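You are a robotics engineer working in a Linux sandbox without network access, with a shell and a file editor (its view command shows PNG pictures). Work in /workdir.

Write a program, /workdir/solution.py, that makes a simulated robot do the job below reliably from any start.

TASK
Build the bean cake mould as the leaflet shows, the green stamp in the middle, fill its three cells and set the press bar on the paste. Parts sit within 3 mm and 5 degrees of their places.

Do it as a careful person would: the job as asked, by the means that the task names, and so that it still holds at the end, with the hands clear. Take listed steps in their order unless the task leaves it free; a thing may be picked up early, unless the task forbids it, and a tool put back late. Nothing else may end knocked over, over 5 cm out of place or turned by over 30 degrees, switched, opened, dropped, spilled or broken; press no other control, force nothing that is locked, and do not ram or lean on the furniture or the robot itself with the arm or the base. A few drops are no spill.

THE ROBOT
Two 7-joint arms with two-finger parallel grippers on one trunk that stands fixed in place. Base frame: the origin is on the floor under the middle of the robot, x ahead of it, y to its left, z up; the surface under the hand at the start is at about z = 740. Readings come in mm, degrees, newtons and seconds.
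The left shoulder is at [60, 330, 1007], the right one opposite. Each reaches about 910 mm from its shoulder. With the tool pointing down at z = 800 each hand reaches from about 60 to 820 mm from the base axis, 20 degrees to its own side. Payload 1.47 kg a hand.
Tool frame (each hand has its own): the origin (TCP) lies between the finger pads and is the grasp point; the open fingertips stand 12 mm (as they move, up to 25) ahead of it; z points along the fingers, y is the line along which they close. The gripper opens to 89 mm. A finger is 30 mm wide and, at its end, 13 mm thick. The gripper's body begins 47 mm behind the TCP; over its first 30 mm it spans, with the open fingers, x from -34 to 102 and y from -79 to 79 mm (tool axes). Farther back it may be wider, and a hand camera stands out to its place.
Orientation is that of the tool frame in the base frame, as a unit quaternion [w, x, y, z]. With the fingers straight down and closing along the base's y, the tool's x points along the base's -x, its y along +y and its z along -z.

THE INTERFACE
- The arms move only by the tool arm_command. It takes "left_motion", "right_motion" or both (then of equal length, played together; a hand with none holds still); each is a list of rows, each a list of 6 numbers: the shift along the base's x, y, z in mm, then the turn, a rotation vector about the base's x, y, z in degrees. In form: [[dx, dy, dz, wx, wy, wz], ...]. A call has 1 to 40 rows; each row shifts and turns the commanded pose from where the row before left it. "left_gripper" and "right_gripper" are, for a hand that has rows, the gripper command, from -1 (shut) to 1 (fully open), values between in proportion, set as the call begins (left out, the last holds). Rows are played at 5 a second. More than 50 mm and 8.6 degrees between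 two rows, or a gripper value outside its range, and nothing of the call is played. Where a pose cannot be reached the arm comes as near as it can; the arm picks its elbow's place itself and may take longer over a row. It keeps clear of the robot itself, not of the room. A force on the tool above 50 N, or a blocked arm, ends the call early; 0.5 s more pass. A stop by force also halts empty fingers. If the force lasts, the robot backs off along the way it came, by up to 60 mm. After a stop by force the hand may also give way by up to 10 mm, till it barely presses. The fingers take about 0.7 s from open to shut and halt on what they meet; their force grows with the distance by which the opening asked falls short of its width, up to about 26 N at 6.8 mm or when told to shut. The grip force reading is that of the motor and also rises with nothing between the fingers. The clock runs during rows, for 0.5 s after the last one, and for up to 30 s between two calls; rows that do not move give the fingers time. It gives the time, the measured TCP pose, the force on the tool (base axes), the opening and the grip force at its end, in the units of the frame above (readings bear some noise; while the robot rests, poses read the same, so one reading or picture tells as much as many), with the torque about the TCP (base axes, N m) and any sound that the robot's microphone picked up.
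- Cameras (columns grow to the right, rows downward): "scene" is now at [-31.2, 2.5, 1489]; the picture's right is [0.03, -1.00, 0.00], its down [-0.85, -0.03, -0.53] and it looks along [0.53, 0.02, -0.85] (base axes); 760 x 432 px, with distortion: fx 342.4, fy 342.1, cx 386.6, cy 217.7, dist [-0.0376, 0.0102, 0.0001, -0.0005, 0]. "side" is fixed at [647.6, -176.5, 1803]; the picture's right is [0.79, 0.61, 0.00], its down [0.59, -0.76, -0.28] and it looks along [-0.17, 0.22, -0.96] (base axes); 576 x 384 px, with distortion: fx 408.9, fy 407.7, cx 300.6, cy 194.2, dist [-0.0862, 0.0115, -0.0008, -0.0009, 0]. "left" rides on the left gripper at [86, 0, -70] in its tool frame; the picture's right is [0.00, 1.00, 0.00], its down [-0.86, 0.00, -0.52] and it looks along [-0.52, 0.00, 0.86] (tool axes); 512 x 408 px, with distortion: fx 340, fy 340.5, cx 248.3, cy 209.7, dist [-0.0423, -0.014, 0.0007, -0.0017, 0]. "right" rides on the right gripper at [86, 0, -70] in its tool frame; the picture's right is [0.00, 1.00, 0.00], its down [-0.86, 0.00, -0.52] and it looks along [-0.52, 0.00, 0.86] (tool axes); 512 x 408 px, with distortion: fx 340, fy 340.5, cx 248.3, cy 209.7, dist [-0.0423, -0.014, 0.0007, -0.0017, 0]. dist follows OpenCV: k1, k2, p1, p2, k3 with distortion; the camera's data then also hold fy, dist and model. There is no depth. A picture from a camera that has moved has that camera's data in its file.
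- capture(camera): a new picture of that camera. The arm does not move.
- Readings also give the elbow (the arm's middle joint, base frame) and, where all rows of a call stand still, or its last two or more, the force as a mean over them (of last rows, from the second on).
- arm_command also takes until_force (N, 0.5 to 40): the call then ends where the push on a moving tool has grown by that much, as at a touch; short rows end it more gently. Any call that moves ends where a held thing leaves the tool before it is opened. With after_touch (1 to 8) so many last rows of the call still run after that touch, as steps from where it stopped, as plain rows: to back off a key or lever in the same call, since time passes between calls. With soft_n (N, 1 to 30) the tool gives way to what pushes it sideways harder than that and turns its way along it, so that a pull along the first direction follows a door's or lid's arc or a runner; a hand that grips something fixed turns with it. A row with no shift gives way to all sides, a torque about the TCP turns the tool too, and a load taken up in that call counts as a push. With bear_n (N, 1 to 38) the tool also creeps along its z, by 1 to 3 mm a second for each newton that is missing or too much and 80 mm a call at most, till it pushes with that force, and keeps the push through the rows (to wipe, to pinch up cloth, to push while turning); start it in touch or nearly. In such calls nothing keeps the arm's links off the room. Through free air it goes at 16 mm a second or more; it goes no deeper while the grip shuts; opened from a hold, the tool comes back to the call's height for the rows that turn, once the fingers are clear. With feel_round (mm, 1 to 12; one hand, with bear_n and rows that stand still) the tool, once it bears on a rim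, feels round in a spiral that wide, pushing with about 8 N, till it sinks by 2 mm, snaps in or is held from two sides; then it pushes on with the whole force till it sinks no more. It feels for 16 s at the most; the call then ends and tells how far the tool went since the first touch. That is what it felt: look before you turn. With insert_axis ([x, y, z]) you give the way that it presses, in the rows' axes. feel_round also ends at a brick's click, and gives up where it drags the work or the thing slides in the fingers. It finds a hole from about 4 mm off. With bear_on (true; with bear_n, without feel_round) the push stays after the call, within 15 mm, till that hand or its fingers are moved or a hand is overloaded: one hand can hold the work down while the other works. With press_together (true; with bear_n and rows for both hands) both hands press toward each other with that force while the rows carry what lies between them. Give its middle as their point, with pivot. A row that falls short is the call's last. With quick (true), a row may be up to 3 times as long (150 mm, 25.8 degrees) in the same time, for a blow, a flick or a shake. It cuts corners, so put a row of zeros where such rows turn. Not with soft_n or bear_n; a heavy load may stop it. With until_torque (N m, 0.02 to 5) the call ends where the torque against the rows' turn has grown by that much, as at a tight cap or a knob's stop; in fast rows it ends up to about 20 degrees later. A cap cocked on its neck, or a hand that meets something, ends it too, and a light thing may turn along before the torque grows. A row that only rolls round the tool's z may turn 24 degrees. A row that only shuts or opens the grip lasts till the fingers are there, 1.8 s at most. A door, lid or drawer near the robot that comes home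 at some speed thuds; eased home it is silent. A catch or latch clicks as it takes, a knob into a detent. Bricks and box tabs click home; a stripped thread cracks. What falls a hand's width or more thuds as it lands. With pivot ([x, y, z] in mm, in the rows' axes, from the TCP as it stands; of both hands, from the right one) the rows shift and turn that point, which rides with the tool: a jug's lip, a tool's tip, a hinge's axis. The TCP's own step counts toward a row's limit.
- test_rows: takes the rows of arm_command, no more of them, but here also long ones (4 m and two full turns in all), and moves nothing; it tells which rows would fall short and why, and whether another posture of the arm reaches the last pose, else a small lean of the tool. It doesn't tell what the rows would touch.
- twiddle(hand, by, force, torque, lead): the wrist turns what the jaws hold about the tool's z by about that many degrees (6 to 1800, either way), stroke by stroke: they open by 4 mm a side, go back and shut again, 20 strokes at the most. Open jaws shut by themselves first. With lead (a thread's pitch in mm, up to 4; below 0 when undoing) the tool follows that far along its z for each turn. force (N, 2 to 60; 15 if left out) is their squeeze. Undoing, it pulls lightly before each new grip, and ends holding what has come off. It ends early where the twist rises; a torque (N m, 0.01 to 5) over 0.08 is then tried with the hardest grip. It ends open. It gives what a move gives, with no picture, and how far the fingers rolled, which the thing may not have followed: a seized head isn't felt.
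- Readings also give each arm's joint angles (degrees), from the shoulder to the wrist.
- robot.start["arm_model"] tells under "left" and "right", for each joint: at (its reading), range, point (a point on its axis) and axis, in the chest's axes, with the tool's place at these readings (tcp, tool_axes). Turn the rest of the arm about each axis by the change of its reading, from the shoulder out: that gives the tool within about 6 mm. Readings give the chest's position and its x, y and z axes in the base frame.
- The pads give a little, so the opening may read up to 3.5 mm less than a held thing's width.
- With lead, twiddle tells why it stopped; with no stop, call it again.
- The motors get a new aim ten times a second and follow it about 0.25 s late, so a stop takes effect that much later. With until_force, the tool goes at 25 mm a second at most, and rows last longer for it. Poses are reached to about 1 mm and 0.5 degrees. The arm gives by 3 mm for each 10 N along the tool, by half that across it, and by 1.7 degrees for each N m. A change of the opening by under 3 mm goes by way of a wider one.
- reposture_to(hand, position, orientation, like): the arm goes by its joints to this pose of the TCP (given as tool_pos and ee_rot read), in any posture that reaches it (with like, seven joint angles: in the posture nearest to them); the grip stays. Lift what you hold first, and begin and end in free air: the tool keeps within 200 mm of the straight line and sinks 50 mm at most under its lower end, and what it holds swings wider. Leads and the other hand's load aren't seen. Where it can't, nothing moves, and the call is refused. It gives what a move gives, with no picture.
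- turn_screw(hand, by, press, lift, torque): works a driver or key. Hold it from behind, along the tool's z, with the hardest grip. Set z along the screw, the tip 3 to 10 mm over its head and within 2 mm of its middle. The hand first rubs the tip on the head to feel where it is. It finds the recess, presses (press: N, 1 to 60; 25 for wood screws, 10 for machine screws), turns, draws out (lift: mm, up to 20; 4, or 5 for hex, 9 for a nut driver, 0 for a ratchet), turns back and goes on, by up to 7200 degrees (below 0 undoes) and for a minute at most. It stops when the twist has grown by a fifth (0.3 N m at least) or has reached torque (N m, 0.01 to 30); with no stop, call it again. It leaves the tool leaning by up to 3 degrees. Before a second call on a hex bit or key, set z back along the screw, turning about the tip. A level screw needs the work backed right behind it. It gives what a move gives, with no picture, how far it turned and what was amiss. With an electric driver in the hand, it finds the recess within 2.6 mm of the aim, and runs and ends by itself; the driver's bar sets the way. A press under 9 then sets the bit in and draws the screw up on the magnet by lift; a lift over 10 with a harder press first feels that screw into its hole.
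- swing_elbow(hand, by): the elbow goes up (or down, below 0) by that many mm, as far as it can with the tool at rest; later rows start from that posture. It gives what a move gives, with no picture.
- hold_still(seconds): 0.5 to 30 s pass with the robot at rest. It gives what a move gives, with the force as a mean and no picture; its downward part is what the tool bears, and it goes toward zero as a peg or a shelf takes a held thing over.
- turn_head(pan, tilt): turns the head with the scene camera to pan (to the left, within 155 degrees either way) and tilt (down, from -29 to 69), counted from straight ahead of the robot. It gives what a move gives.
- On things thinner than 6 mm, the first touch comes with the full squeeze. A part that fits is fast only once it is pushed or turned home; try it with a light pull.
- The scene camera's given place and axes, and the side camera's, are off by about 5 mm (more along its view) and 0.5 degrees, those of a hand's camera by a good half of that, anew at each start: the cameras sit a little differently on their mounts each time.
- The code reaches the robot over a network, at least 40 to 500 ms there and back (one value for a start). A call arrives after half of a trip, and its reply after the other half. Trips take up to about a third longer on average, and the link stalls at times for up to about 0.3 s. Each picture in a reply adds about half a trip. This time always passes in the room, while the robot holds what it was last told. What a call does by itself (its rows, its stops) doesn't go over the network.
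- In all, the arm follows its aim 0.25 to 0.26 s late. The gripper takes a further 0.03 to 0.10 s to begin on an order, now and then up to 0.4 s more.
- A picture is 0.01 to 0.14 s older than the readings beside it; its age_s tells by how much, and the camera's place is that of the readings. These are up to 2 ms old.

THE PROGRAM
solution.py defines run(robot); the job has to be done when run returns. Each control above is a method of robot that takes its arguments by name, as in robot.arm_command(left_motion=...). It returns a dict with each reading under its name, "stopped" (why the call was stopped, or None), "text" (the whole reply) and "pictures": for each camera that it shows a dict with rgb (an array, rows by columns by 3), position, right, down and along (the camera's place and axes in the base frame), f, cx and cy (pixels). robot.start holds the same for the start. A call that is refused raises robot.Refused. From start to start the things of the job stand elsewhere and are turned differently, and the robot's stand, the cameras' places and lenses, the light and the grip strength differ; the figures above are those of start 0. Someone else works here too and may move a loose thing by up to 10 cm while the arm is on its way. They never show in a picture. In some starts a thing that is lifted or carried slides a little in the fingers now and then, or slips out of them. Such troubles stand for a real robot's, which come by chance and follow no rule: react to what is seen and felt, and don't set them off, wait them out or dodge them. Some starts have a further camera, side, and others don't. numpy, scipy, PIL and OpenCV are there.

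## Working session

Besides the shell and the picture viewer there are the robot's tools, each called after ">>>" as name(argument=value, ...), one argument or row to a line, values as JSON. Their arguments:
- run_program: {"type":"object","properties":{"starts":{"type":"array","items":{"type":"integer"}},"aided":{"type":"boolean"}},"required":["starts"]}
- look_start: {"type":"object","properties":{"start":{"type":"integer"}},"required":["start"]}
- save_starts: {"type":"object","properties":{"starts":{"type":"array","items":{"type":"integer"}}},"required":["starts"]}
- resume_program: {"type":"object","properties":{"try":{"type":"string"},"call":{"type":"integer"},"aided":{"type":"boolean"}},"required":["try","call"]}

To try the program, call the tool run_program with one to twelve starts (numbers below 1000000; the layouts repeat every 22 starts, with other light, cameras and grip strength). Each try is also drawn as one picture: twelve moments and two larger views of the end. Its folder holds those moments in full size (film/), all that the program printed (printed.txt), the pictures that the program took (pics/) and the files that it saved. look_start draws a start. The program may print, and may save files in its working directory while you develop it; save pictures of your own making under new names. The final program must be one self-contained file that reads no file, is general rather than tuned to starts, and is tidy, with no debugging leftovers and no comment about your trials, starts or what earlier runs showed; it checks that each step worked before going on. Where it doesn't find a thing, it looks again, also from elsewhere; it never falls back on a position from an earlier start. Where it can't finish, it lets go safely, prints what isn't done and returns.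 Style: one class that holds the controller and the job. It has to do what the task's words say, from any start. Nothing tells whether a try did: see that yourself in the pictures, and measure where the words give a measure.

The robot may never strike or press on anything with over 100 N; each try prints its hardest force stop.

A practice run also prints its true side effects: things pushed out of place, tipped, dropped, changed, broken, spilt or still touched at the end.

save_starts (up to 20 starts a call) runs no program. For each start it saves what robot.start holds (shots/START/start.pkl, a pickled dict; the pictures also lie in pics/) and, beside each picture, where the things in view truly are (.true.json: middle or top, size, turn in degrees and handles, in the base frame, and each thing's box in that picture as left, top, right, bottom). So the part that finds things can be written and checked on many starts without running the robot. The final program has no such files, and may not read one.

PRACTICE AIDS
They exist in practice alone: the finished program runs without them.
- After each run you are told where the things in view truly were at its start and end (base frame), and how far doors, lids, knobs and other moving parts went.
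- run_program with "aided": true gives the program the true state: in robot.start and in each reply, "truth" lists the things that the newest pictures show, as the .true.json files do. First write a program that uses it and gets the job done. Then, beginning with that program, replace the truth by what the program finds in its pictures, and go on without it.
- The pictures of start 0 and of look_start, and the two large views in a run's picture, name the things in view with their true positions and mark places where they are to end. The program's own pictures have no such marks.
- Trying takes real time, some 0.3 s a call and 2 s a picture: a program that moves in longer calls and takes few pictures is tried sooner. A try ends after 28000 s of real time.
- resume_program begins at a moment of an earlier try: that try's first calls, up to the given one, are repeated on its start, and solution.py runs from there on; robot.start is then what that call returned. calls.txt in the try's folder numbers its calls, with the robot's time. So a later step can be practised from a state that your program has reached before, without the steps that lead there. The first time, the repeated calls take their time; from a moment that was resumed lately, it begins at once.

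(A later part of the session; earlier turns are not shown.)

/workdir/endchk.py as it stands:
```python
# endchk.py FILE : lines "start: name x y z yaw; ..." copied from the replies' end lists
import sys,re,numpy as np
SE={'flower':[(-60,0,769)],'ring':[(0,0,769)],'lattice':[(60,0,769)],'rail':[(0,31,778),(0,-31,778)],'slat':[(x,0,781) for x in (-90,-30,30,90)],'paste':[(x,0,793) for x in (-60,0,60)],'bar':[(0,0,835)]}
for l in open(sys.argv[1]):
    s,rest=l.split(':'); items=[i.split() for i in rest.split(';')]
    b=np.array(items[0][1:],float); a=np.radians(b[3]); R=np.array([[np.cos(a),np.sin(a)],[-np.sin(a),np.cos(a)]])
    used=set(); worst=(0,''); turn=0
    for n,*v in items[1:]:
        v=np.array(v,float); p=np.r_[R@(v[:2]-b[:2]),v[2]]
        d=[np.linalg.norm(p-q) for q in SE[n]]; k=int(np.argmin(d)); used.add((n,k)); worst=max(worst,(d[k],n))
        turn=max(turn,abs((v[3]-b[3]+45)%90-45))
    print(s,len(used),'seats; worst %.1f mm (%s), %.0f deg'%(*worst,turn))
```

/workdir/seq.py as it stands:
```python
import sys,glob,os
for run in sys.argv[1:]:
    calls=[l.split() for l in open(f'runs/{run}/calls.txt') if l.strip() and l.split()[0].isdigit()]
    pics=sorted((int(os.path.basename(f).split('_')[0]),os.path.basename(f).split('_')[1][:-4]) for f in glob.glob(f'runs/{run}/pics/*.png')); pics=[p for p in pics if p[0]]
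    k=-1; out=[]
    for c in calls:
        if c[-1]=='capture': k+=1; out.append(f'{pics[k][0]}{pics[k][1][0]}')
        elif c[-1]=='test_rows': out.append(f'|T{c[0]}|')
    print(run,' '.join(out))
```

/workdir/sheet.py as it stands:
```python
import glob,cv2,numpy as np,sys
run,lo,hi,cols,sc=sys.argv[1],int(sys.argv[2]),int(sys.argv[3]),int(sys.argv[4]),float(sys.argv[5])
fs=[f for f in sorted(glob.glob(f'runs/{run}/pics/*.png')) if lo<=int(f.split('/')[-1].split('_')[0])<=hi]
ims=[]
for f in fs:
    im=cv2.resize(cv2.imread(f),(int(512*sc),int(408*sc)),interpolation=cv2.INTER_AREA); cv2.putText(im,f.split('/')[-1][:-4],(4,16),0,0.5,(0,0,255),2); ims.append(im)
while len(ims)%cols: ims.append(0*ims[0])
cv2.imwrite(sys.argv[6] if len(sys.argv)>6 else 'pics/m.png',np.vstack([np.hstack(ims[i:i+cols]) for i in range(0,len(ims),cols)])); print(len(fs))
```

View /workdir/pics/m.png

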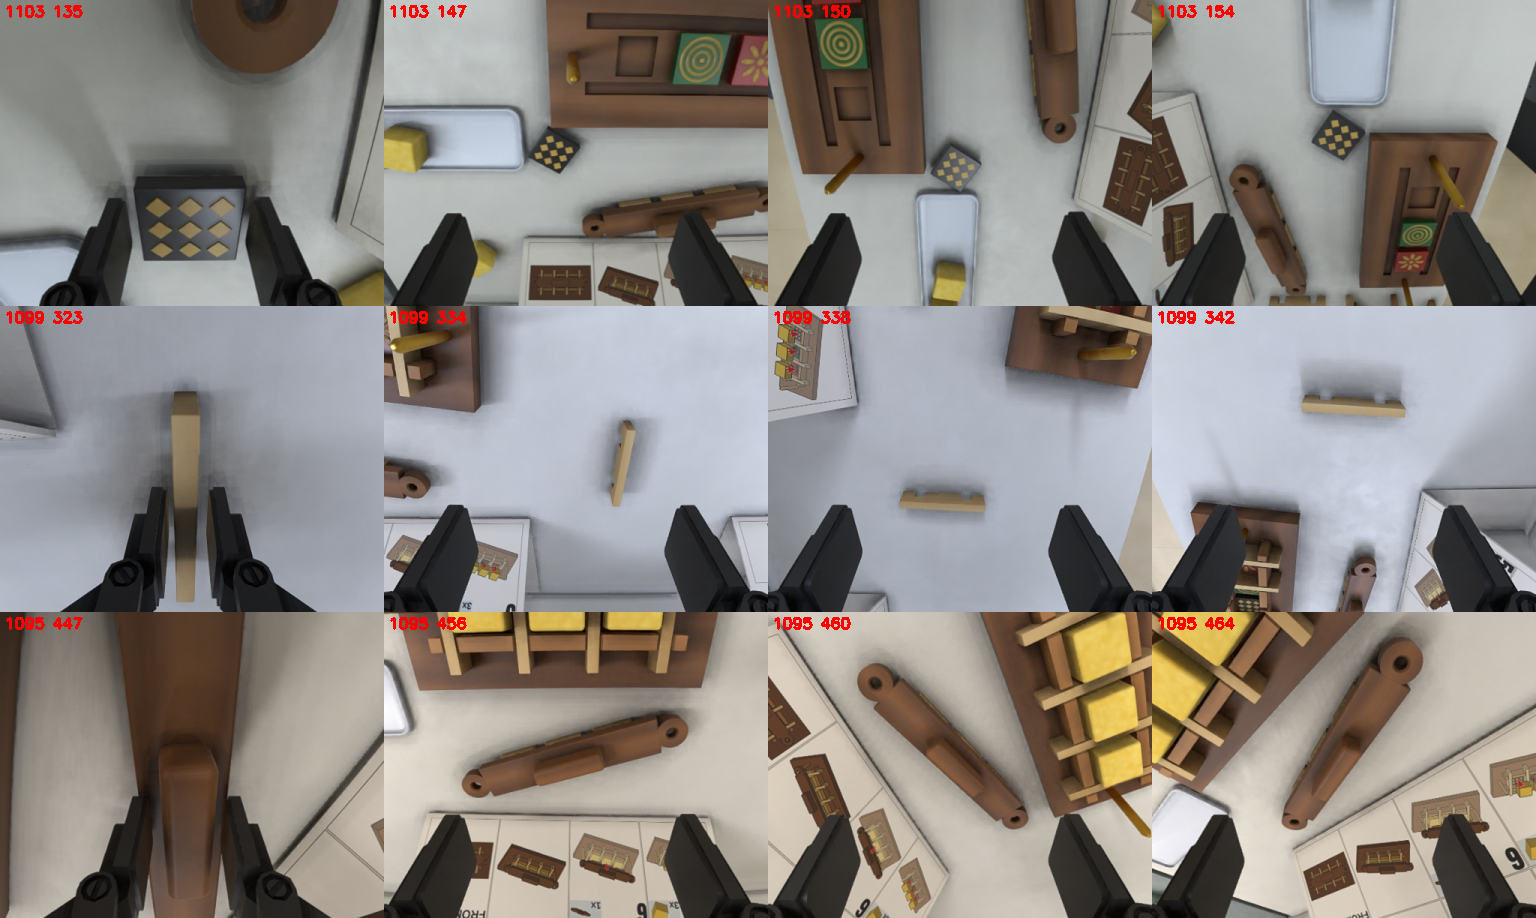

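>>> run_program(
  starts=[1104,1105,1106,1107,1108,1109,1110,1111,1112,1113,1114,1115],
)

```text
start 1104: the program ran to its end; ended at 778 s after 442 calls; force stops 0; side effects: none; picture: runs/049_start1104/film.png
truly, at the start (base frame, mm): mould board middle [552.0, 32.0, 796.0], turned -96.0 degrees; mould rail middle [494.0, 360.0, 757.0], turned -95.0 degrees; mould rail middle [533.0, 332.0, 757.0], turned -90.0 degrees; cross slat middle [854.0, 301.0, 755.0], turned 121.0 degrees; cross slat middle [438.0, 303.0, 755.0], turned -76.0 degrees; cross slat middle [611.0, 298.0, 755.0], turned -23.0 degrees; cross slat middle [745.0, 364.0, 755.0], turned -42.0 degrees; flower stamp middle [468.0, -389.0, 748.0], turned -176.0 degrees; ring stamp middle [734.0, -249.0, 748.0], turned -100.0 degrees; lattice stamp middle [497.0, -242.0, 748.0], turned 65.0 degrees; bean paste block middle [609.0, -314.0, 761.0], turned -172.0 degrees; bean paste block middle [486.0, -317.0, 757.0], turned -24.0 degrees; bean paste block middle [743.0, -364.0, 757.0], turned 151.0 degrees; press bar middle [714.0, 114.0, 765.0], turned -99.0 degrees; paste tray middle [609.0, -270.0, 744.0], turned -90.0 degrees
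truly, at the end (base frame, mm): mould board middle [552.0, 32.0, 796.0], turned -96.0 degrees; mould rail middle [584.0, 29.0, 778.0], turned -96.0 degrees; mould rail middle [522.0, 36.0, 778.0], turned -96.0 degrees; cross slat middle [550.0, 2.0, 781.0], turned -6.0 degrees; cross slat middle [562.0, 122.0, 781.0], turned 174.0 degrees; cross slat middle [543.0, -57.0, 781.0], turned 174.0 degrees; cross slat middle [556.0, 63.0, 781.0], turned -6.0 degrees; flower stamp middle [559.0, 92.0, 769.0], turned 174.0 degrees; ring stamp middle [553.0, 32.0, 769.0], turned -96.0 degrees; lattice stamp middle [547.0, -27.0, 769.0], turned 84.0 degrees; bean paste block middle [559.0, 91.0, 793.0], turned -96.0 degrees; bean paste block middle [547.0, -28.0, 793.0], turned -6.0 degrees; bean paste block middle [553.0, 32.0, 793.0], turned 175.0 degrees; press bar middle [553.0, 32.0, 835.0], turned -96.0 degrees; ribbed tin middle [524.0, -630.0, 759.0], turned -90.0 degrees
The green stamp is tried again: it slipped out.

start 1105: the program ran to its end; ended at 686 s after 430 calls; force stops 0; side effects: none; picture: runs/049_start1105/film.png
truly, at the start (base frame, mm): mould board middle [466.0, -20.0, 796.0], turned -93.0 degrees; mould rail middle [416.0, 340.0, 757.0], turned -79.0 degrees; mould rail middle [493.0, 257.0, 757.0], turned -92.0 degrees; cross slat middle [705.0, 288.0, 755.0], turned -25.0 degrees; cross slat middle [566.0, 313.0, 755.0], turned -78.0 degrees; cross slat middle [654.0, 394.0, 755.0], turned 152.0 degrees; cross slat middle [662.0, 146.0, 755.0], turned -110.0 degrees; flower stamp middle [402.0, -390.0, 748.0], turned 179.0 degrees; ring stamp middle [439.0, -248.0, 748.0], turned 87.0 degrees; lattice stamp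 middle [657.0, -283.0, 748.0], turned 120.0 degrees; bean paste block middle [752.0, -412.0, 757.0], turned 77.0 degrees; bean paste block middle [472.0, -381.0, 757.0], turned 176.0 degrees; bean paste block middle [673.0, -410.0, 757.0], turned -43.0 degrees; press bar middle [669.0, -72.0, 765.0], turned -84.0 degrees; paste tray middle [559.0, -320.0, 744.0], turned -90.0 degrees; leaflet middle [829.0, -38.0, 873.0], turned -92.0 degrees
truly, at the end (base frame, mm): mould board middle [466.0, -20.0, 796.0], turned -93.0 degrees; mould rail middle [435.0, -19.0, 778.0], turned -93.0 degrees; mould rail middle [496.0, -22.0, 778.0], turned -93.0 degrees; cross slat middle [467.0, 9.0, 781.0], turned -3.0 degrees; cross slat middle [461.0, -111.0, 781.0], turned 177.0 degrees; cross slat middle [463.0, -51.0, 781.0], turned 177.0 degrees; cross slat middle [470.0, 70.0, 781.0], turned 177.0 degrees; flower stamp middle [469.0, 41.0, 769.0], turned 177.0 degrees; ring stamp middle [466.0, -20.0, 769.0], turned 87.0 degrees; lattice stamp middle [463.0, -79.0, 769.0], turned 87.0 degrees; bean paste block middle [469.0, 39.0, 793.0], turned 87.0 degrees; bean paste block middle [463.0, -80.0, 793.0], turned 177.0 degrees; bean paste block middle [465.0, -21.0, 793.0], turned -3.0 degrees; press bar middle [466.0, -21.0, 835.0], turned -93.0 degrees; ribbed tin middle [474.0, -680.0, 759.0], turned -90.0 degrees; bean dumpling pack middle [454.0, 755.0, 749.0], turned -86.0 degrees

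start 1106: the program ran to its end; ended at 814 s after 472 calls; force stops 0; side effects: none; picture: runs/049_start1106/film.png
truly, at the start (base frame, mm): mould board middle [590.0, 95.0, 796.0], turned -79.0 degrees; mould rail middle [514.0, 408.0, 757.0], turned -101.0 degrees; mould rail middle [599.0, 477.0, 757.0], turned 94.0 degrees; cross slat middle [749.0, 324.0, 755.0], turned -7.0 degrees; cross slat middle [615.0, 290.0, 755.0], turned 19.0 degrees; cross slat middle [851.0, 469.0, 755.0], turned -57.0 degrees; cross slat middle [767.0, 257.0, 755.0], turned 167.0 degrees; flower stamp middle [779.0, -245.0, 748.0], turned 39.0 degrees; ring stamp middle [533.0, -113.0, 748.0], turned -121.0 degrees; lattice stamp middle [514.0, -208.0, 748.0], turned 74.0 degrees; bean paste block middle [654.0, -237.0, 761.0], turned -132.0 degrees; bean paste block middle [863.0, -281.0, 757.0], turned 118.0 degrees; bean paste block middle [537.0, -329.0, 757.0], turned 150.0 degrees; press bar middle [755.0, -8.0, 765.0], turned -92.0 degrees; paste tray middle [644.0, -234.0, 744.0], turned -89.0 degrees
truly, at the end (base frame, mm): mould board middle [587.0, 95.0, 796.0], turned -78.0 degrees; mould rail middle [556.0, 89.0, 778.0], turned -78.0 degrees; mould rail middle [617.0, 102.0, 778.0], turned 102.0 degrees; cross slat middle [606.0, 7.0, 781.0], turned 12.0 degrees; cross slat middle [568.0, 183.0, 781.0], turned 12.0 degrees; cross slat middle [593.0, 66.0, 781.0], turned 12.0 degrees; cross slat middle [581.0, 125.0, 781.0], turned -168.0 degrees; flower stamp middle [574.0, 153.0, 769.0], turned 102.0 degrees; ring stamp middle [587.0, 95.0, 769.0], turned -78.0 degrees; lattice stamp middle [599.0, 36.0, 769.0], turned 102.0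 degrees; bean paste block middle [586.0, 96.0, 793.0], turned -78.0 degrees; bean paste block middle [600.0, 36.0, 793.0], turned -168.0 degrees; bean paste block middle [573.0, 155.0, 793.0], turned -168.0 degrees; press bar middle [586.0, 95.0, 835.0], turned -78.0 degrees; ribbed tin middle [574.0, -580.0, 759.0], turned -90.0 degrees
The slat is tried again: it was not carried over.

start 1107: the program ran to its end; ended at 800 s after 416 calls; force stops 0; side effects: none; picture: runs/049_start1107/film.png
truly, at the start (base frame, mm): mould board middle [520.0, -47.0, 796.0], turned -94.0 degrees; mould rail middle [434.0, 230.0, 757.0], turned -90.0 degrees; mould rail middle [505.0, 404.0, 757.0], turned -92.0 degrees; cross slat middle [673.0, 152.0, 755.0], turned 177.0 degrees; cross slat middle [392.0, 113.0, 755.0], turned -83.0 degrees; cross slat middle [612.0, 227.0, 755.0], turned 23.0 degrees; cross slat middle [747.0, 240.0, 755.0], turned -9.0 degrees; flower stamp middle [415.0, -489.0, 748.0], turned 60.0 degrees; ring stamp middle [658.0, -300.0, 748.0], turned 129.0 degrees; lattice stamp middle [397.0, -250.0, 748.0], turned -59.0 degrees; bean paste block middle [408.0, -340.0, 757.0], turned -14.0 degrees; bean paste block middle [526.0, -405.0, 761.0], turned -8.0 degrees; bean paste block middle [629.0, -401.0, 757.0], turned 45.0 degrees; press bar middle [645.0, -28.0, 765.0], turned -90.0 degrees; paste tray middle [512.0, -347.0, 744.0], turned -91.0 degrees
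truly, at the end (base frame, mm): mould board middle [518.0, -48.0, 796.0], turned -94.0 degrees; mould rail middle [549.0, -50.0, 778.0], turned -94.0 degrees; mould rail middle [487.0, -45.0, 778.0], turned -94.0 degrees; cross slat middle [511.0, -137.0, 781.0], turned 176.0 degrees; cross slat middle [516.0, -77.0, 781.0], turned -4.0 degrees; cross slat middle [524.0, 42.0, 781.0], turned -4.0 degrees; cross slat middle [520.0, -18.0, 781.0], turned -4.0 degrees; flower stamp middle [523.0, 13.0, 769.0], turned 86.0 degrees; ring stamp middle [519.0, -48.0, 769.0], turned 176.0 degrees; lattice stamp middle [514.0, -108.0, 769.0], turned -94.0 degrees; bean paste block middle [514.0, -108.0, 793.0], turned -4.0 degrees; bean paste block middle [523.0, 12.0, 793.0], turned -4.0 degrees; bean paste block middle [519.0, -48.0, 793.0], turned 86.0 degrees; press bar middle [518.0, -48.0, 835.0], turned -94.0 degrees; bean dumpling pack middle [454.0, 705.0, 749.0], turned -86.0 degrees; ribbed tin middle [474.0, -730.0, 759.0], turned -90.0 degrees

start 1108: the program ran to its end; ended at 800 s after 470 calls; force stops 0; side effects: none; picture: runs/049_start1108/film.png
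truly, at the start (base frame, mm): mould board middle [521.0, 24.0, 796.0], turned -92.0 degrees; mould rail middle [468.0, 313.0, 757.0], turned -103.0 degrees; mould rail middle [529.0, 378.0, 757.0], turned -94.0 degrees; cross slat middle [829.0, 399.0, 755.0], turned 171.0 degrees; cross slat middle [650.0, 383.0, 755.0], turned -104.0 degrees; cross slat middle [691.0, 174.0, 755.0], turned 172.0 degrees; cross slat middle [712.0, 246.0, 755.0], turned 179.0 degrees; flower stamp middle [483.0, -296.0, 748.0], turned -175.0 degrees; ring stamp middle [489.0, -192.0, 748.0], turned -14.0 degrees; lattice stamp middle [491.0, -376.0, 748.0], turned 176.0 degrees; bean paste block middle [705.0, -386.0, 757.0], turned 40.0 degrees; bean paste block middle [827.0, -259.0, 757.0], turned 25.0 degrees; bean paste block middle [742.0, -237.0, 757.0], turned -167.0 degrees; press bar middle [702.0, -1.0, 765.0], turned -95.0 degrees; paste tray middle [609.0, -270.0, 744.0], turned -90.0 degrees
truly, at the end (base frame, mm): mould board middle [517.0, 21.0, 796.0], turned -92.0 degrees; mould rail middle [486.0, 22.0, 778.0], turned -92.0 degrees; mould rail middle [548.0, 20.0, 778.0], turned -92.0 degrees; cross slat middle [515.0, -9.0, 781.0], turned 178.0 degrees; cross slat middle [520.0, 111.0, 781.0], turned 178.0 degrees; cross slat middle [518.0, 51.0, 781.0], turned 178.0 degrees; cross slat middle [514.0, -69.0, 781.0], turned 178.0 degrees; flower stamp middle [519.0, 82.0, 769.0], turned 178.0 degrees; ring stamp middle [517.0, 22.0, 769.0], turned -2.0 degrees; lattice stamp middle [515.0, -39.0, 769.0], turned 178.0 degrees; bean paste block middle [518.0, 21.0, 793.0], turned 88.0 degrees; bean paste block middle [515.0, -41.0, 793.0], turned 88.0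 degrees; bean paste block middle [520.0, 83.0, 793.0], turned -92.0 degrees; press bar middle [516.0, 21.0, 835.0], turned -92.0 degrees; ribbed tin middle [524.0, -630.0, 759.0], turned -90.0 degrees
The black stamp is tried again: it is no longer there.

start 1109: the program ran to its end; ended at 802 s after 445 calls; force stops 0; side effects: none; picture: runs/049_start1109/film.png
truly, at the start (base frame, mm): mould board middle [578.0, -67.0, 796.0], turned -95.0 degrees; mould rail middle [477.0, 263.0, 757.0], turned -73.0 degrees; mould rail middle [544.0, 230.0, 757.0], turned -90.0 degrees; cross slat middle [664.0, 346.0, 755.0], turned 110.0 degrees; cross slat middle [803.0, 216.0, 755.0], turned -15.0 degrees; cross slat middle [642.0, 242.0, 755.0], turned 5.0 degrees; cross slat middle [787.0, 321.0, 755.0], turned 105.0 degrees; flower stamp middle [504.0, -506.0, 748.0], turned -159.0 degrees; ring stamp middle [507.0, -295.0, 748.0], turned -75.0 degrees; lattice stamp middle [490.0, -429.0, 748.0], turned 119.0 degrees; bean paste block middle [728.0, -269.0, 757.0], turned 142.0 degrees; bean paste block middle [766.0, -425.0, 757.0], turned 125.0 degrees; bean paste block middle [600.0, -386.0, 761.0], turned 117.0 degrees; press bar middle [714.0, -26.0, 765.0], turned 90.0 degrees; paste tray middle [609.0, -370.0, 744.0], turned -90.0 degrees
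truly, at the end (base frame, mm): mould board middle [573.0, -69.0, 796.0], turned -96.0 degrees; mould rail middle [541.0, -66.0, 778.0], turned -96.0 degrees; mould rail middle [603.0, -73.0, 778.0], turned -96.0 degrees; cross slat middle [562.0, -158.0, 781.0], turned -6.0 degrees; cross slat middle [575.0, -40.0, 781.0], turned -6.0 degrees; cross slat middle [582.0, 21.0, 781.0], turned -6.0 degrees; cross slat middle [569.0, -99.0, 781.0], turned -6.0 degrees; flower stamp middle [579.0, -10.0, 769.0], turned 174.0 degrees; ring stamp middle [573.0, -69.0, 769.0], turned -96.0 degrees; lattice stamp middle [567.0, -128.0, 769.0], turned 84.0 degrees; bean paste block middle [573.0, -69.0, 793.0], turned 174.0 degrees; bean paste block middle [566.0, -128.0, 793.0], turned 173.0 degrees; bean paste block middle [578.0, -9.0, 793.0], turned 174.0 degrees; press bar middle [573.0, -69.0, 835.0], turned 84.0 degrees; bean dumpling pack middle [504.0, 705.0, 749.0], turned -86.0 degrees; ribbed tin middle [524.0, -730.0, 759.0], turned -90.0 degrees

start 1110: the program ran to its end; ended at 716 s after 425 calls; force stops 0; side effects: none; picture: runs/049_start1110/film.png
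truly, at the start (base frame, mm): mould board middle [623.0, -23.0, 796.0], turned -95.0 degrees; mould rail middle [508.0, 57.0, 757.0], turned -90.0 degrees; mould rail middle [570.0, 283.0, 757.0], turned -104.0 degrees; cross slat middle [659.0, 348.0, 755.0], turned 115.0 degrees; cross slat middle [832.0, 298.0, 755.0], turned 54.0 degrees; cross slat middle [497.0, 373.0, 755.0], turned 96.0 degrees; cross slat middle [760.0, 472.0, 755.0], turned 111.0 degrees; flower stamp middle [513.0, -411.0, 748.0], turned 2.0 degrees; ring stamp middle [532.0, -237.0, 748.0], turned 164.0 degrees; lattice stamp middle [529.0, -325.0, 748.0], turned -110.0 degrees; bean paste block middle [840.0, -312.0, 757.0], turned -110.0 degrees; bean paste block middle [512.0, -484.0, 757.0], turned 131.0 degrees; bean paste block middle [647.0, -257.0, 761.0], turned 165.0 degrees; press bar middle [765.0, -100.0, 765.0], turned -95.0 degrees; paste tray middle [638.0, -318.0, 744.0], turned -88.0 degrees
truly, at the end (base frame, mm): mould board middle [622.0, -23.0, 796.0], turned -95.0 degrees; mould rail middle [652.0, -26.0, 778.0], turned -95.0 degrees; mould rail middle [591.0, -21.0, 778.0], turned -95.0 degrees; cross slat middle [630.0, 66.0, 781.0], turned -5.0 degrees; cross slat middle [618.0, -53.0, 781.0], turned -5.0 degrees; cross slat middle [613.0, -113.0, 781.0], turned -5.0 degrees; cross slat middle [624.0, 7.0, 781.0], turned -5.0 degrees; flower stamp middle [627.0, 36.0, 769.0], turned -5.0 degrees; ring stamp middle [622.0, -23.0, 769.0], turned 175.0 degrees; lattice stamp middle [616.0, -83.0, 769.0], turned -95.0 degrees; bean paste block middle [617.0, -82.0, 793.0], turned 175.0 degrees; bean paste block middle [627.0, 37.0, 793.0], turned 175.0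 degrees; bean paste block middle [622.0, -23.0, 793.0], turned 175.0 degrees; press bar middle [622.0, -24.0, 835.0], turned -95.0 degrees; ribbed tin middle [574.0, -680.0, 759.0], turned -90.0 degrees

start 1111: the program ran to its end; ended at 738 s after 437 calls; force stops 0; side effects: none; picture: runs/049_start1111/film.png
truly, at the start (base frame, mm): mould board middle [479.0, 1.0, 796.0], turned -98.0 degrees; mould rail middle [400.0, 322.0, 757.0], turned -85.0 degrees; mould rail middle [465.0, 402.0, 757.0], turned 89.0 degrees; cross slat middle [689.0, 311.0, 755.0], turned -87.0 degrees; cross slat middle [519.0, 290.0, 755.0], turned 92.0 degrees; cross slat middle [634.0, 431.0, 755.0], turned -35.0 degrees; cross slat middle [684.0, 180.0, 755.0], turned 12.0 degrees; flower stamp middle [463.0, -444.0, 748.0], turned 143.0 degrees; ring stamp middle [461.0, -228.0, 748.0], turned -78.0 degrees; lattice stamp middle [430.0, -351.0, 748.0], turned 38.0 degrees; bean paste block middle [696.0, -264.0, 757.0], turned 129.0 degrees; bean paste block middle [572.0, -396.0, 761.0], turned -175.0 degrees; bean paste block middle [651.0, -347.0, 757.0], turned 52.0 degrees; press bar middle [699.0, -64.0, 765.0], turned -90.0 degrees; paste tray middle [559.0, -320.0, 744.0], turned -90.0 degrees; leaflet middle [848.0, -63.0, 873.0], turned -90.0 degrees
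truly, at the end (base frame, mm): mould board middle [477.0, 0.0, 796.0], turned -98.0 degrees; mould rail middle [447.0, 4.0, 778.0], turned -98.0 degrees; mould rail middle [508.0, -5.0, 778.0], turned 82.0 degrees; cross slat middle [482.0, 30.0, 781.0], turned 172.0 degrees; cross slat middle [465.0, -89.0, 781.0], turned -8.0 degrees; cross slat middle [473.0, -30.0, 781.0], turned -8.0 degrees; cross slat middle [491.0, 89.0, 781.0], turned -8.0 degrees; flower stamp middle [487.0, 60.0, 769.0], turned 172.0 degrees; ring stamp middle [478.0, 1.0, 769.0], turned -99.0 degrees; lattice stamp middle [469.0, -59.0, 769.0], turned 81.0 degrees; bean paste block middle [486.0, 59.0, 793.0], turned 172.0 degrees; bean paste block middle [469.0, -60.0, 793.0], turned -98.0 degrees; bean paste block middle [477.0, 0.0, 793.0], turned 82.0 degrees; press bar middle [477.0, 0.0, 835.0], turned -99.0 degrees; ribbed tin middle [474.0, -680.0, 759.0], turned -90.0 degrees; bean dumpling pack middle [454.0, 755.0, 749.0], turned -86.0 degrees

start 1112: the program ran to its end; ended at 804 s after 482 calls; force stops 0; side effects: none; picture: runs/049_start1112/film.png
truly, at the start (base frame, mm): mould board middle [567.0, -65.0, 796.0], turned -90.0 degrees; mould rail middle [426.0, 241.0, 757.0], turned -91.0 degrees; mould rail middle [585.0, 212.0, 757.0], turned -91.0 degrees; cross slat middle [739.0, 132.0, 755.0], turned 178.0 degrees; cross slat middle [677.0, 209.0, 755.0], turned 162.0 degrees; cross slat middle [542.0, 391.0, 755.0], turned -48.0 degrees; cross slat middle [516.0, 169.0, 755.0], turned 107.0 degrees; flower stamp middle [441.0, -476.0, 748.0], turned -164.0 degrees; ring stamp middle [504.0, -269.0, 748.0], turned 23.0 degrees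; lattice stamp middle [473.0, -406.0, 748.0], turned -91.0 degrees; bean paste block middle [616.0, -340.0, 761.0], turned -69.0 degrees; bean paste block middle [707.0, -262.0, 757.0], turned 97.0 degrees; bean paste block middle [814.0, -411.0, 757.0], turned -26.0 degrees; press bar middle [721.0, -31.0, 765.0], turned -87.0 degrees; paste tray middle [603.0, -395.0, 744.0], turned -93.0 degrees
truly, at the end (base frame, mm): mould board middle [563.0, -66.0, 796.0], turned -91.0 degrees; mould rail middle [533.0, -65.0, 778.0], turned -91.0 degrees; mould rail middle [595.0, -66.0, 778.0], turned -91.0 degrees; cross slat middle [564.0, -96.0, 781.0], turned 180.0 degrees; cross slat middle [562.0, -156.0, 781.0], turned 179.0 degrees; cross slat middle [564.0, 24.0, 781.0], turned 179.0 degrees; cross slat middle [564.0, -36.0, 781.0], turned 179.0 degrees; flower stamp middle [564.0, -5.0, 769.0], turned 179.0 degrees; ring stamp middle [564.0, -66.0, 769.0], turned -1.0 degrees; lattice stamp middle [563.0, -126.0, 769.0], turned -91.0 degrees; bean paste block middle [565.0, -7.0, 793.0], turned 0.0 degrees; bean paste block middle [564.0, -66.0, 793.0], turned 90.0 degrees; bean paste block middle [563.0, -126.0, 793.0], turned -1.0 degrees; press bar middle [563.0, -65.0, 835.0], turned -91.0 degrees; bean dumpling pack middle [504.0, 705.0, 749.0], turned -86.0 degrees; ribbed tin middle [524.0, -730.0, 759.0], turned -90.0 degrees
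The paste is tried again: it is no longer there.

start 1113: the program ran to its end; ended at 695 s after 423 calls; force stops 0; side effects: none; picture: runs/049_start1113/film.png
truly, at the start (base frame, mm): mould board middle [621.0, 86.0, 796.0], turned -98.0 degrees; mould rail middle [528.0, 425.0, 757.0], turned -84.0 degrees; mould rail middle [580.0, 393.0, 757.0], turned -95.0 degrees; cross slat middle [814.0, 491.0, 755.0], turned 118.0 degrees; cross slat middle [654.0, 502.0, 755.0], turned -85.0 degrees; cross slat middle [714.0, 372.0, 755.0], turned 11.0 degrees; cross slat middle [736.0, 320.0, 755.0], turned 5.0 degrees; flower stamp middle [540.0, -307.0, 748.0], turned -123.0 degrees; ring stamp middle [507.0, -204.0, 748.0], turned -6.0 degrees; lattice stamp middle [561.0, -115.0, 748.0], turned -26.0 degrees; bean paste block middle [771.0, -269.0, 757.0], turned 152.0 degrees; bean paste block middle [650.0, -302.0, 761.0], turned 42.0 degrees; bean paste block middle [749.0, -121.0, 757.0], turned -80.0 degrees; press bar middle [772.0, 64.0, 765.0], turned -91.0 degrees; paste tray middle [659.0, -220.0, 744.0], turned -90.0 degrees
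truly, at the end (base frame, mm): mould board middle [621.0, 86.0, 796.0], turned -98.0 degrees; mould rail middle [651.0, 82.0, 778.0], turned -98.0 degrees; mould rail middle [590.0, 90.0, 778.0], turned -98.0 degrees; cross slat middle [616.0, 56.0, 781.0], turned -8.0 degrees; cross slat middle [625.0, 116.0, 781.0], turned 172.0 degrees; cross slat middle [608.0, -3.0, 781.0], turned -8.0 degrees; cross slat middle [633.0, 175.0, 781.0], turned -8.0 degrees; flower stamp middle [630.0, 146.0, 769.0], turned -98.0 degrees; ring stamp middle [621.0, 86.0, 769.0], turned -8.0 degrees; lattice stamp middle [613.0, 27.0, 769.0], turned -8.0 degrees; bean paste block middle [630.0, 146.0, 793.0], turned 172.0 degrees; bean paste block middle [622.0, 86.0, 793.0], turned 82.0 degrees; bean paste block middle [613.0, 27.0, 793.0], turned -8.0 degrees; press bar middle [621.0, 86.0, 835.0], turned -98.0 degrees; ribbed tin middle [574.0, -580.0, 759.0], turned -90.0 degrees

start 1114: the program ran to its end; ended at 1043 s after 582 calls; force stops 0; side effects: none; picture: runs/049_start1114/film.png
truly, at the start (base frame, mm): mould board middle [489.0, -70.0, 796.0], turned -90.0 degrees; mould rail middle [456.0, 319.0, 757.0], turned 64.0 degrees; mould rail middle [542.0, 376.0, 757.0], turned -88.0 degrees; cross slat middle [643.0, 255.0, 755.0], turned -26.0 degrees; cross slat middle [601.0, 140.0, 755.0], turned -42.0 degrees; cross slat middle [435.0, 124.0, 755.0], turned -155.0 degrees; cross slat middle [674.0, 344.0, 755.0], turned 169.0 degrees; flower stamp middle [433.0, -437.0, 748.0], turned 142.0 degrees; ring stamp middle [646.0, -261.0, 748.0], turned -11.0 degrees; lattice stamp middle [768.0, -369.0, 748.0], turned 175.0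 degrees; bean paste block middle [625.0, -327.0, 757.0], turned 174.0 degrees; bean paste block middle [432.0, -276.0, 757.0], turned 13.0 degrees; bean paste block middle [526.0, -419.0, 761.0], turned 140.0 degrees; press bar middle [647.0, -72.0, 765.0], turned 104.0 degrees; paste tray middle [534.0, -360.0, 744.0], turned -89.0 degrees
truly, at the end (base frame, mm): mould board middle [442.0, -73.0, 796.0], turned -95.0 degrees; mould rail middle [411.0, -71.0, 778.0], turned 85.0 degrees; mould rail middle [472.0, -76.0, 778.0], turned -95.0 degrees; cross slat middle [439.0, -104.0, 781.0], turned -5.0 degrees; cross slat middle [433.0, -163.0, 781.0], turned 174.0 degrees; cross slat middle [450.0, 16.0, 781.0], turned 175.0 degrees; cross slat middle [444.0, -43.0, 781.0], turned 174.0 degrees; flower stamp middle [447.0, -14.0, 769.0], turned 175.0 degrees; ring stamp middle [442.0, -73.0, 769.0], turned -5.0 degrees; lattice stamp middle [436.0, -133.0, 769.0], turned 175.0 degrees; bean paste block middle [447.0, -13.0, 793.0], turned 174.0 degrees; bean paste block middle [436.0, -133.0, 793.0], turned -5.0 degrees; bean paste block middle [441.0, -73.0, 793.0], turned 175.0 degrees; press bar middle [441.0, -73.0, 835.0], turned 85.0 degrees; bean dumpling pack middle [454.0, 705.0, 749.0], turned -86.0 degrees; ribbed tin middle [474.0, -730.0, 759.0], turned -90.0 degrees

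start 1115: the program ran to its end; ended at 682 s after 430 calls; force stops 0; side effects: none; picture: runs/049_start1115/film.png
truly, at the start (base frame, mm): mould board middle [546.0, 98.0, 796.0], turned -97.0 degrees; mould rail middle [492.0, 389.0, 757.0], turned -94.0 degrees; mould rail middle [641.0, 536.0, 757.0], turned 102.0 degrees; cross slat middle [809.0, 500.0, 755.0], turned 70.0 degrees; cross slat middle [546.0, 373.0, 755.0], turned -103.0 degrees; cross slat middle [591.0, 325.0, 755.0], turned 91.0 degrees; cross slat middle [674.0, 280.0, 755.0], turned -3.0 degrees; flower stamp middle [491.0, -325.0, 748.0], turned 124.0 degrees; ring stamp middle [494.0, -141.0, 748.0], turned 58.0 degrees; lattice stamp middle [439.0, -235.0, 748.0], turned -86.0 degrees; bean paste block middle [818.0, -105.0, 757.0], turned 10.0 degrees; bean paste block middle [741.0, -275.0, 757.0], turned -122.0 degrees; bean paste block middle [741.0, -154.0, 757.0], turned 175.0 degrees; press bar middle [707.0, 62.0, 765.0], turned -85.0 degrees; paste tray middle [609.0, -220.0, 744.0], turned -90.0 degrees
truly, at the end (base frame, mm): mould board middle [545.0, 98.0, 796.0], turned -97.0 degrees; mould rail middle [514.0, 101.0, 778.0], turned -97.0 degrees; mould rail middle [575.0, 93.0, 778.0], turned 83.0 degrees; cross slat middle [540.0, 68.0, 781.0], turned -7.0 degrees; cross slat middle [533.0, 8.0, 781.0], turned 173.0 degrees; cross slat middle [548.0, 127.0, 781.0], turned -7.0 degrees; cross slat middle [556.0, 187.0, 781.0], turned -7.0 degrees; flower stamp middle [552.0, 157.0, 769.0], turned 173.0 degrees; ring stamp middle [545.0, 98.0, 769.0], turned 83.0 degrees; lattice stamp middle [538.0, 38.0, 769.0], turned -97.0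 degrees; bean paste block middle [537.0, 39.0, 793.0], turned 83.0 degrees; bean paste block middle [545.0, 98.0, 793.0], turned -97.0 degrees; bean paste block middle [553.0, 157.0, 793.0], turned 173.0 degrees; press bar middle [545.0, 98.0, 835.0], turned -97.0 degrees; ribbed tin middle [524.0, -580.0, 759.0], turned -90.0 degrees
```

```bash
cd /workdir && cat > end049.txt <<'EOF'
1104: b 552 32 796 -96; rail 584 29 778 -96; rail 522 36 778 -96; slat 550 2 781 -6; slat 562 122 781 174; slat 543 -57 781 174; slat 556 63 781 -6; flower 559 92 769 174; ring 553 32 769 -96; lattice 547 -27 769 84; paste 559 91 793 -96; paste 547 -28 793 -6; paste 553 32 793 175; bar 553 32 835 -96
1105: b 466 -20 796 -93; rail 435 -19 778 -93; rail 496 -22 778 -93; slat 467 9 781 -3; slat 461 -111 781 177; slat 463 -51 781 177; slat 470 70 781 177; flower 469 41 769 177; ring 466 -20 769 87; lattice 463 -79 769 87; paste 469 39 793 87; paste 463 -80 793 177; paste 465 -21 793 -3; bar 466 -21 835 -93
1106: b 587 95 796 -78; rail 556 89 778 -78; rail 617 102 778 102; slat 606 7 781 12; slat 568 183 781 12; slat 593 66 781 12; slat 581 125 781 -168; flower 574 153 769 102; ring 587 95 769 -78; lattice 599 36 769 102; paste 586 96 793 -78; paste 600 36 793 -168; paste 573 155 793 -168; bar 586 95 835 -78
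1107: b 518 -48 796 -94; rail 549 -50 778 -94; rail 487 -45 778 -94; slat 511 -137 781 176; slat 516 -77 781 -4; slat 524 42 781 -4; slat 520 -18 781 -4; flower 523 13 769 86; ring 519 -48 769 176; lattice 514 -108 769 -94; paste 514 -108 793 -4; paste 523 12 793 -4; paste 519 -48 793 86; bar 518 -48 835 -94
1108: b 517 21 796 -92; rail 486 22 778 -92; rail 548 20 778 -92; slat 515 -9 781 178; slat 520 111 781 178; slat 518 51 781 178; slat 514 -69 781 178; flower 519 82 769 178; ring 517 22 769 -2; lattice 515 -39 769 178; paste 518 21 793 88; paste 515 -41 793 88; paste 520 83 793 -92; bar 516 21 835 -92
1109: b 573 -69 796 -96; rail 541 -66 778 -96; rail 603 -73 778 -96; slat 562 -158 781 -6; slat 575 -40 781 -6; slat 582 21 781 -6; slat 569 -99 781 -6; flower 579 -10 769 174; ring 573 -69 769 -96; lattice 567 -128 769 84; paste 573 -69 793 174; paste 566 -128 793 173; paste 578 -9 793 174; bar 573 -69 835 84
1110: b 622 -23 796 -95; rail 652 -26 778 -95; rail 591 -21 778 -95; slat 630 66 781 -5; slat 618 -53 781 -5; slat 613 -113 781 -5; slat 624 7 781 -5; flower 627 36 769 -5; ring 622 -23 769 175; lattice 616 -83 769 -95; paste 617 -82 793 175; paste 627 37 793 175; paste 622 -23 793 175; bar 622 -24 835 -95
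1111: b 477 0 796 -98; rail 447 4 778 -98; rail 508 -5 778 82; slat 482 30 781 172; slat 465 -89 781 -8; slat 473 -30 781 -8; slat 491 89 781 -8; flower 487 60 769 172; ring 478 1 769 -99; lattice 469 -59 769 81; paste 486 59 793 172; paste 469 -60 793 -98; paste 477 0 793 82; bar 477 0 835 -99
1112: b 563 -66 796 -91; rail 533 -65 778 -91; rail 595 -66 778 -91; slat 564 -96 781 180; slat 562 -156 781 179; slat 564 24 781 179; slat 564 -36 781 179; flower 564 -5 769 179; ring 564 -66 769 -1; lattice 563 -126 769 -91; paste 565 -7 793 0; paste 564 -66 793 90; paste 563 -126 793 -1; bar 563 -65 835 -91
1113: b 621 86 796 -98; rail 651 82 778 -98; rail 590 90 778 -98; slat 616 56 781 -8; slat 625 116 781 172; slat 608 -3 781 -8; slat 633 175 781 -8; flower 630 146 769 -98; ring 621 86 769 -8; lattice 613 27 769 -8; paste 630 146 793 172; paste 622 86 793 82; paste 613 27 793 -8; bar 621 86 835 -98
1114: b 442 -73 796 -95; rail 411 -71 778 85; rail 472 -76 778 -95; slat 439 -104 781 -5; slat 433 -163 781 174; slat 450 16 781 175; slat 444 -43 781 174; flower 447 -14 769 175; ring 442 -73 769 -5; lattice 436 -133 769 175; paste 447 -13 793 174; paste 436 -133 793 -5; paste 441 -73 793 175; bar 441 -73 835 85
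1115: b 545 98 796 -97; rail 514 101 778 -97; rail 575 93 778 83; slat 540 68 781 -7; slat 533 8 781 173; slat 548 127 781 -7; slat 556 187 781 -7; flower 552 157 769 173; ring 545 98 769 83; lattice 538 38 769 -97; paste 537 39 793 83; paste 545 98 793 -97; paste 553 157 793 173; bar 545 98 835 -97
EOF
python3 endchk.py end049.txt; python3 seq.py 049_start1114
```

```text
1104 13 seats; worst 1.4 mm (slat), 1 deg
1105 13 seats; worst 1.8 mm (slat), 0 deg
1106 13 seats; worst 2.0 mm (paste), 0 deg
1107 13 seats; worst 1.4 mm (flower), 0 deg
1108 13 seats; worst 2.2 mm (paste), 0 deg
1109 13 seats; worst 1.7 mm (slat), 1 deg
1110 13 seats; worst 1.4 mm (slat), 0 deg
1111 13 seats; worst 1.7 mm (flower), 1 deg
1112 13 seats; worst 1.5 mm (slat), 1 deg
1113 13 seats; worst 1.0 mm (paste), 0 deg
1114 13 seats; worst 1.2 mm (slat), 1 deg
1115 13 seats; worst 1.4 mm (rail), 0 deg
049_start1114 6s 9l 14l 18l 23l 28l 32l 35l 42r 47r 51r 56r 61r 65r 68r 76l 79l 83l 90r 94r 97r 101r 103r 105r |T89| 111r 113r 116r 119r 122r 127r 129r 131r |T112| 137r 139r 141r 145r 148r 152r 159l 162l 165l 169l 172l 175l 181r 185r 188r 200r 203r 212r 215r 219r 222r 228l 231l 235l 238l 242l 247l 254r 257r 260r 264r 267r 270r 276l 280l 284l 291r 295r 300r 304r 306r 308r |T261| 313r 315r 317r 320r 324r 328r 331r 334r 340l 342l 344l |T295| 349l 351l 353l 356l 359l 364l 366l 368l |T318| 373l 375l 377l 380l 383l 390r 393r 396r 401l 404l 406l 408l |T356| 413l 415l 417l 420l 423l 428l 430l 432l |T379| 437l 439l 441l 444l 447l 451l 453l 455l |T402| 461l 463l 465l 468l 471l 475l 477l 479l 481l |T427| 487l 489l 491l 494l 497l 503r 506r 509r 512r 515r 517r 519r |T464| 525r 527r 529r 532r 535r 539r 541r 543r |T487| 548r 550r 552r 556r 565r 569r 571r 573r |T516| 578r 580r 582r 585r 588r 592r 596r 599r 602r 604r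 606r |T548| 611r 613r 615r 618r 621r 625r 628r 632r
```

View /workdir/runs/049_start1114/film.png

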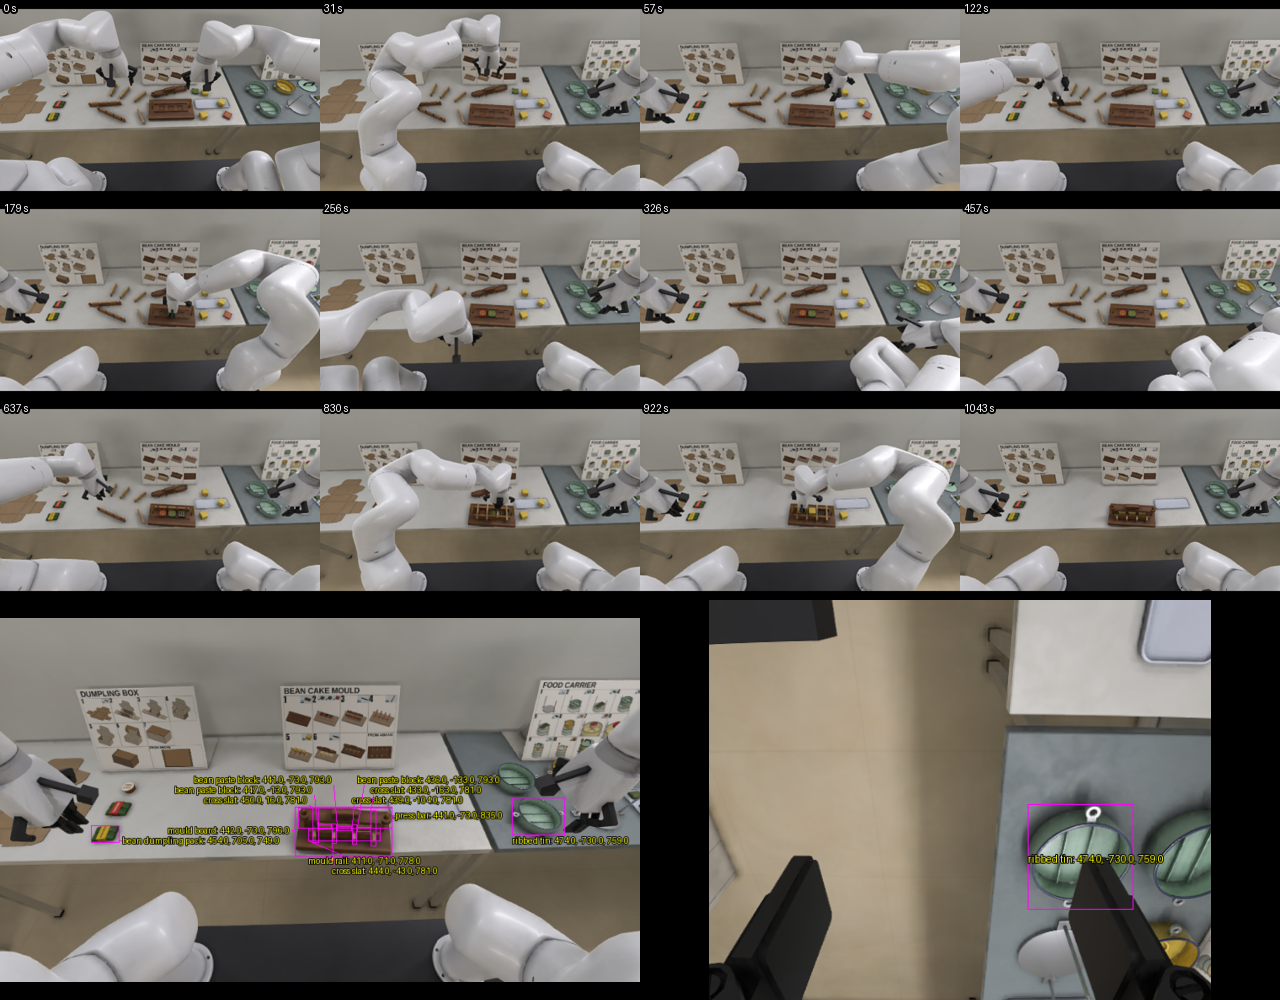

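```bash
cd /workdir && python3 sheet.py 049_start1114 0 68 5 0.6 && sed -n 1,64p runs/049_start1114/calls.txt | tr '\n' ';'
```

```text
19
1 2.3 s reposture_to;2 3.0 s arm_command;3 6.1 s reposture_to;4 6.8 s arm_command;5 6.9 s capture;6 9.5 s reposture_to;7 10.3 s arm_command;8 10.3 s capture;9 11.7 s arm_command;10 14.1 s reposture_to;11 14.8 s arm_command;12 14.8 s capture;13 19.2 s reposture_to;14 20.0 s arm_command;15 20.1 s capture;16 21.3 s arm_command;17 26.1 s reposture_to;18 27.1 s arm_command;19 27.1 s capture;20 28.7 s arm_command;21 30.4 s reposture_to;22 31.2 s arm_command;23 31.2 s capture;24 35.2 s reposture_to;25 36.7 s arm_command;26 36.8 s capture;27 38.1 s reposture_to;28 38.9 s arm_command;29 38.9 s capture;30 39.8 s arm_command;31 42.4 s reposture_to;32 43.9 s arm_command;33 46.0 s reposture_to;34 46.8 s arm_command;35 46.8 s capture;36 49.0 s arm_command;37 51.4 s reposture_to;38 52.1 s arm_command;39 52.2 s capture;40 56.6 s reposture_to;41 57.4 s arm_command;42 57.4 s capture;43 58.7 s arm_command;44 63.3 s reposture_to;45 64.3 s arm_command;46 64.3 s capture;47 65.9 s arm_command;48 67.7 s reposture_to;49 68.5 s arm_command;50 68.5 s capture;51 73.6 s reposture_to;52 75.1 s arm_command;53 75.1 s capture;54 76.6 s reposture_to;55 77.4 s arm_command;56 77.4 s capture;57 108.2 s arm_command;58 110.7 s reposture_to;59 112.2 s arm_command;60 114.2 s reposture_to;61 114.9 s arm_command;62 115.0 s capture;63 117.4 s reposture_to;64 118.1 s arm_command;
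```

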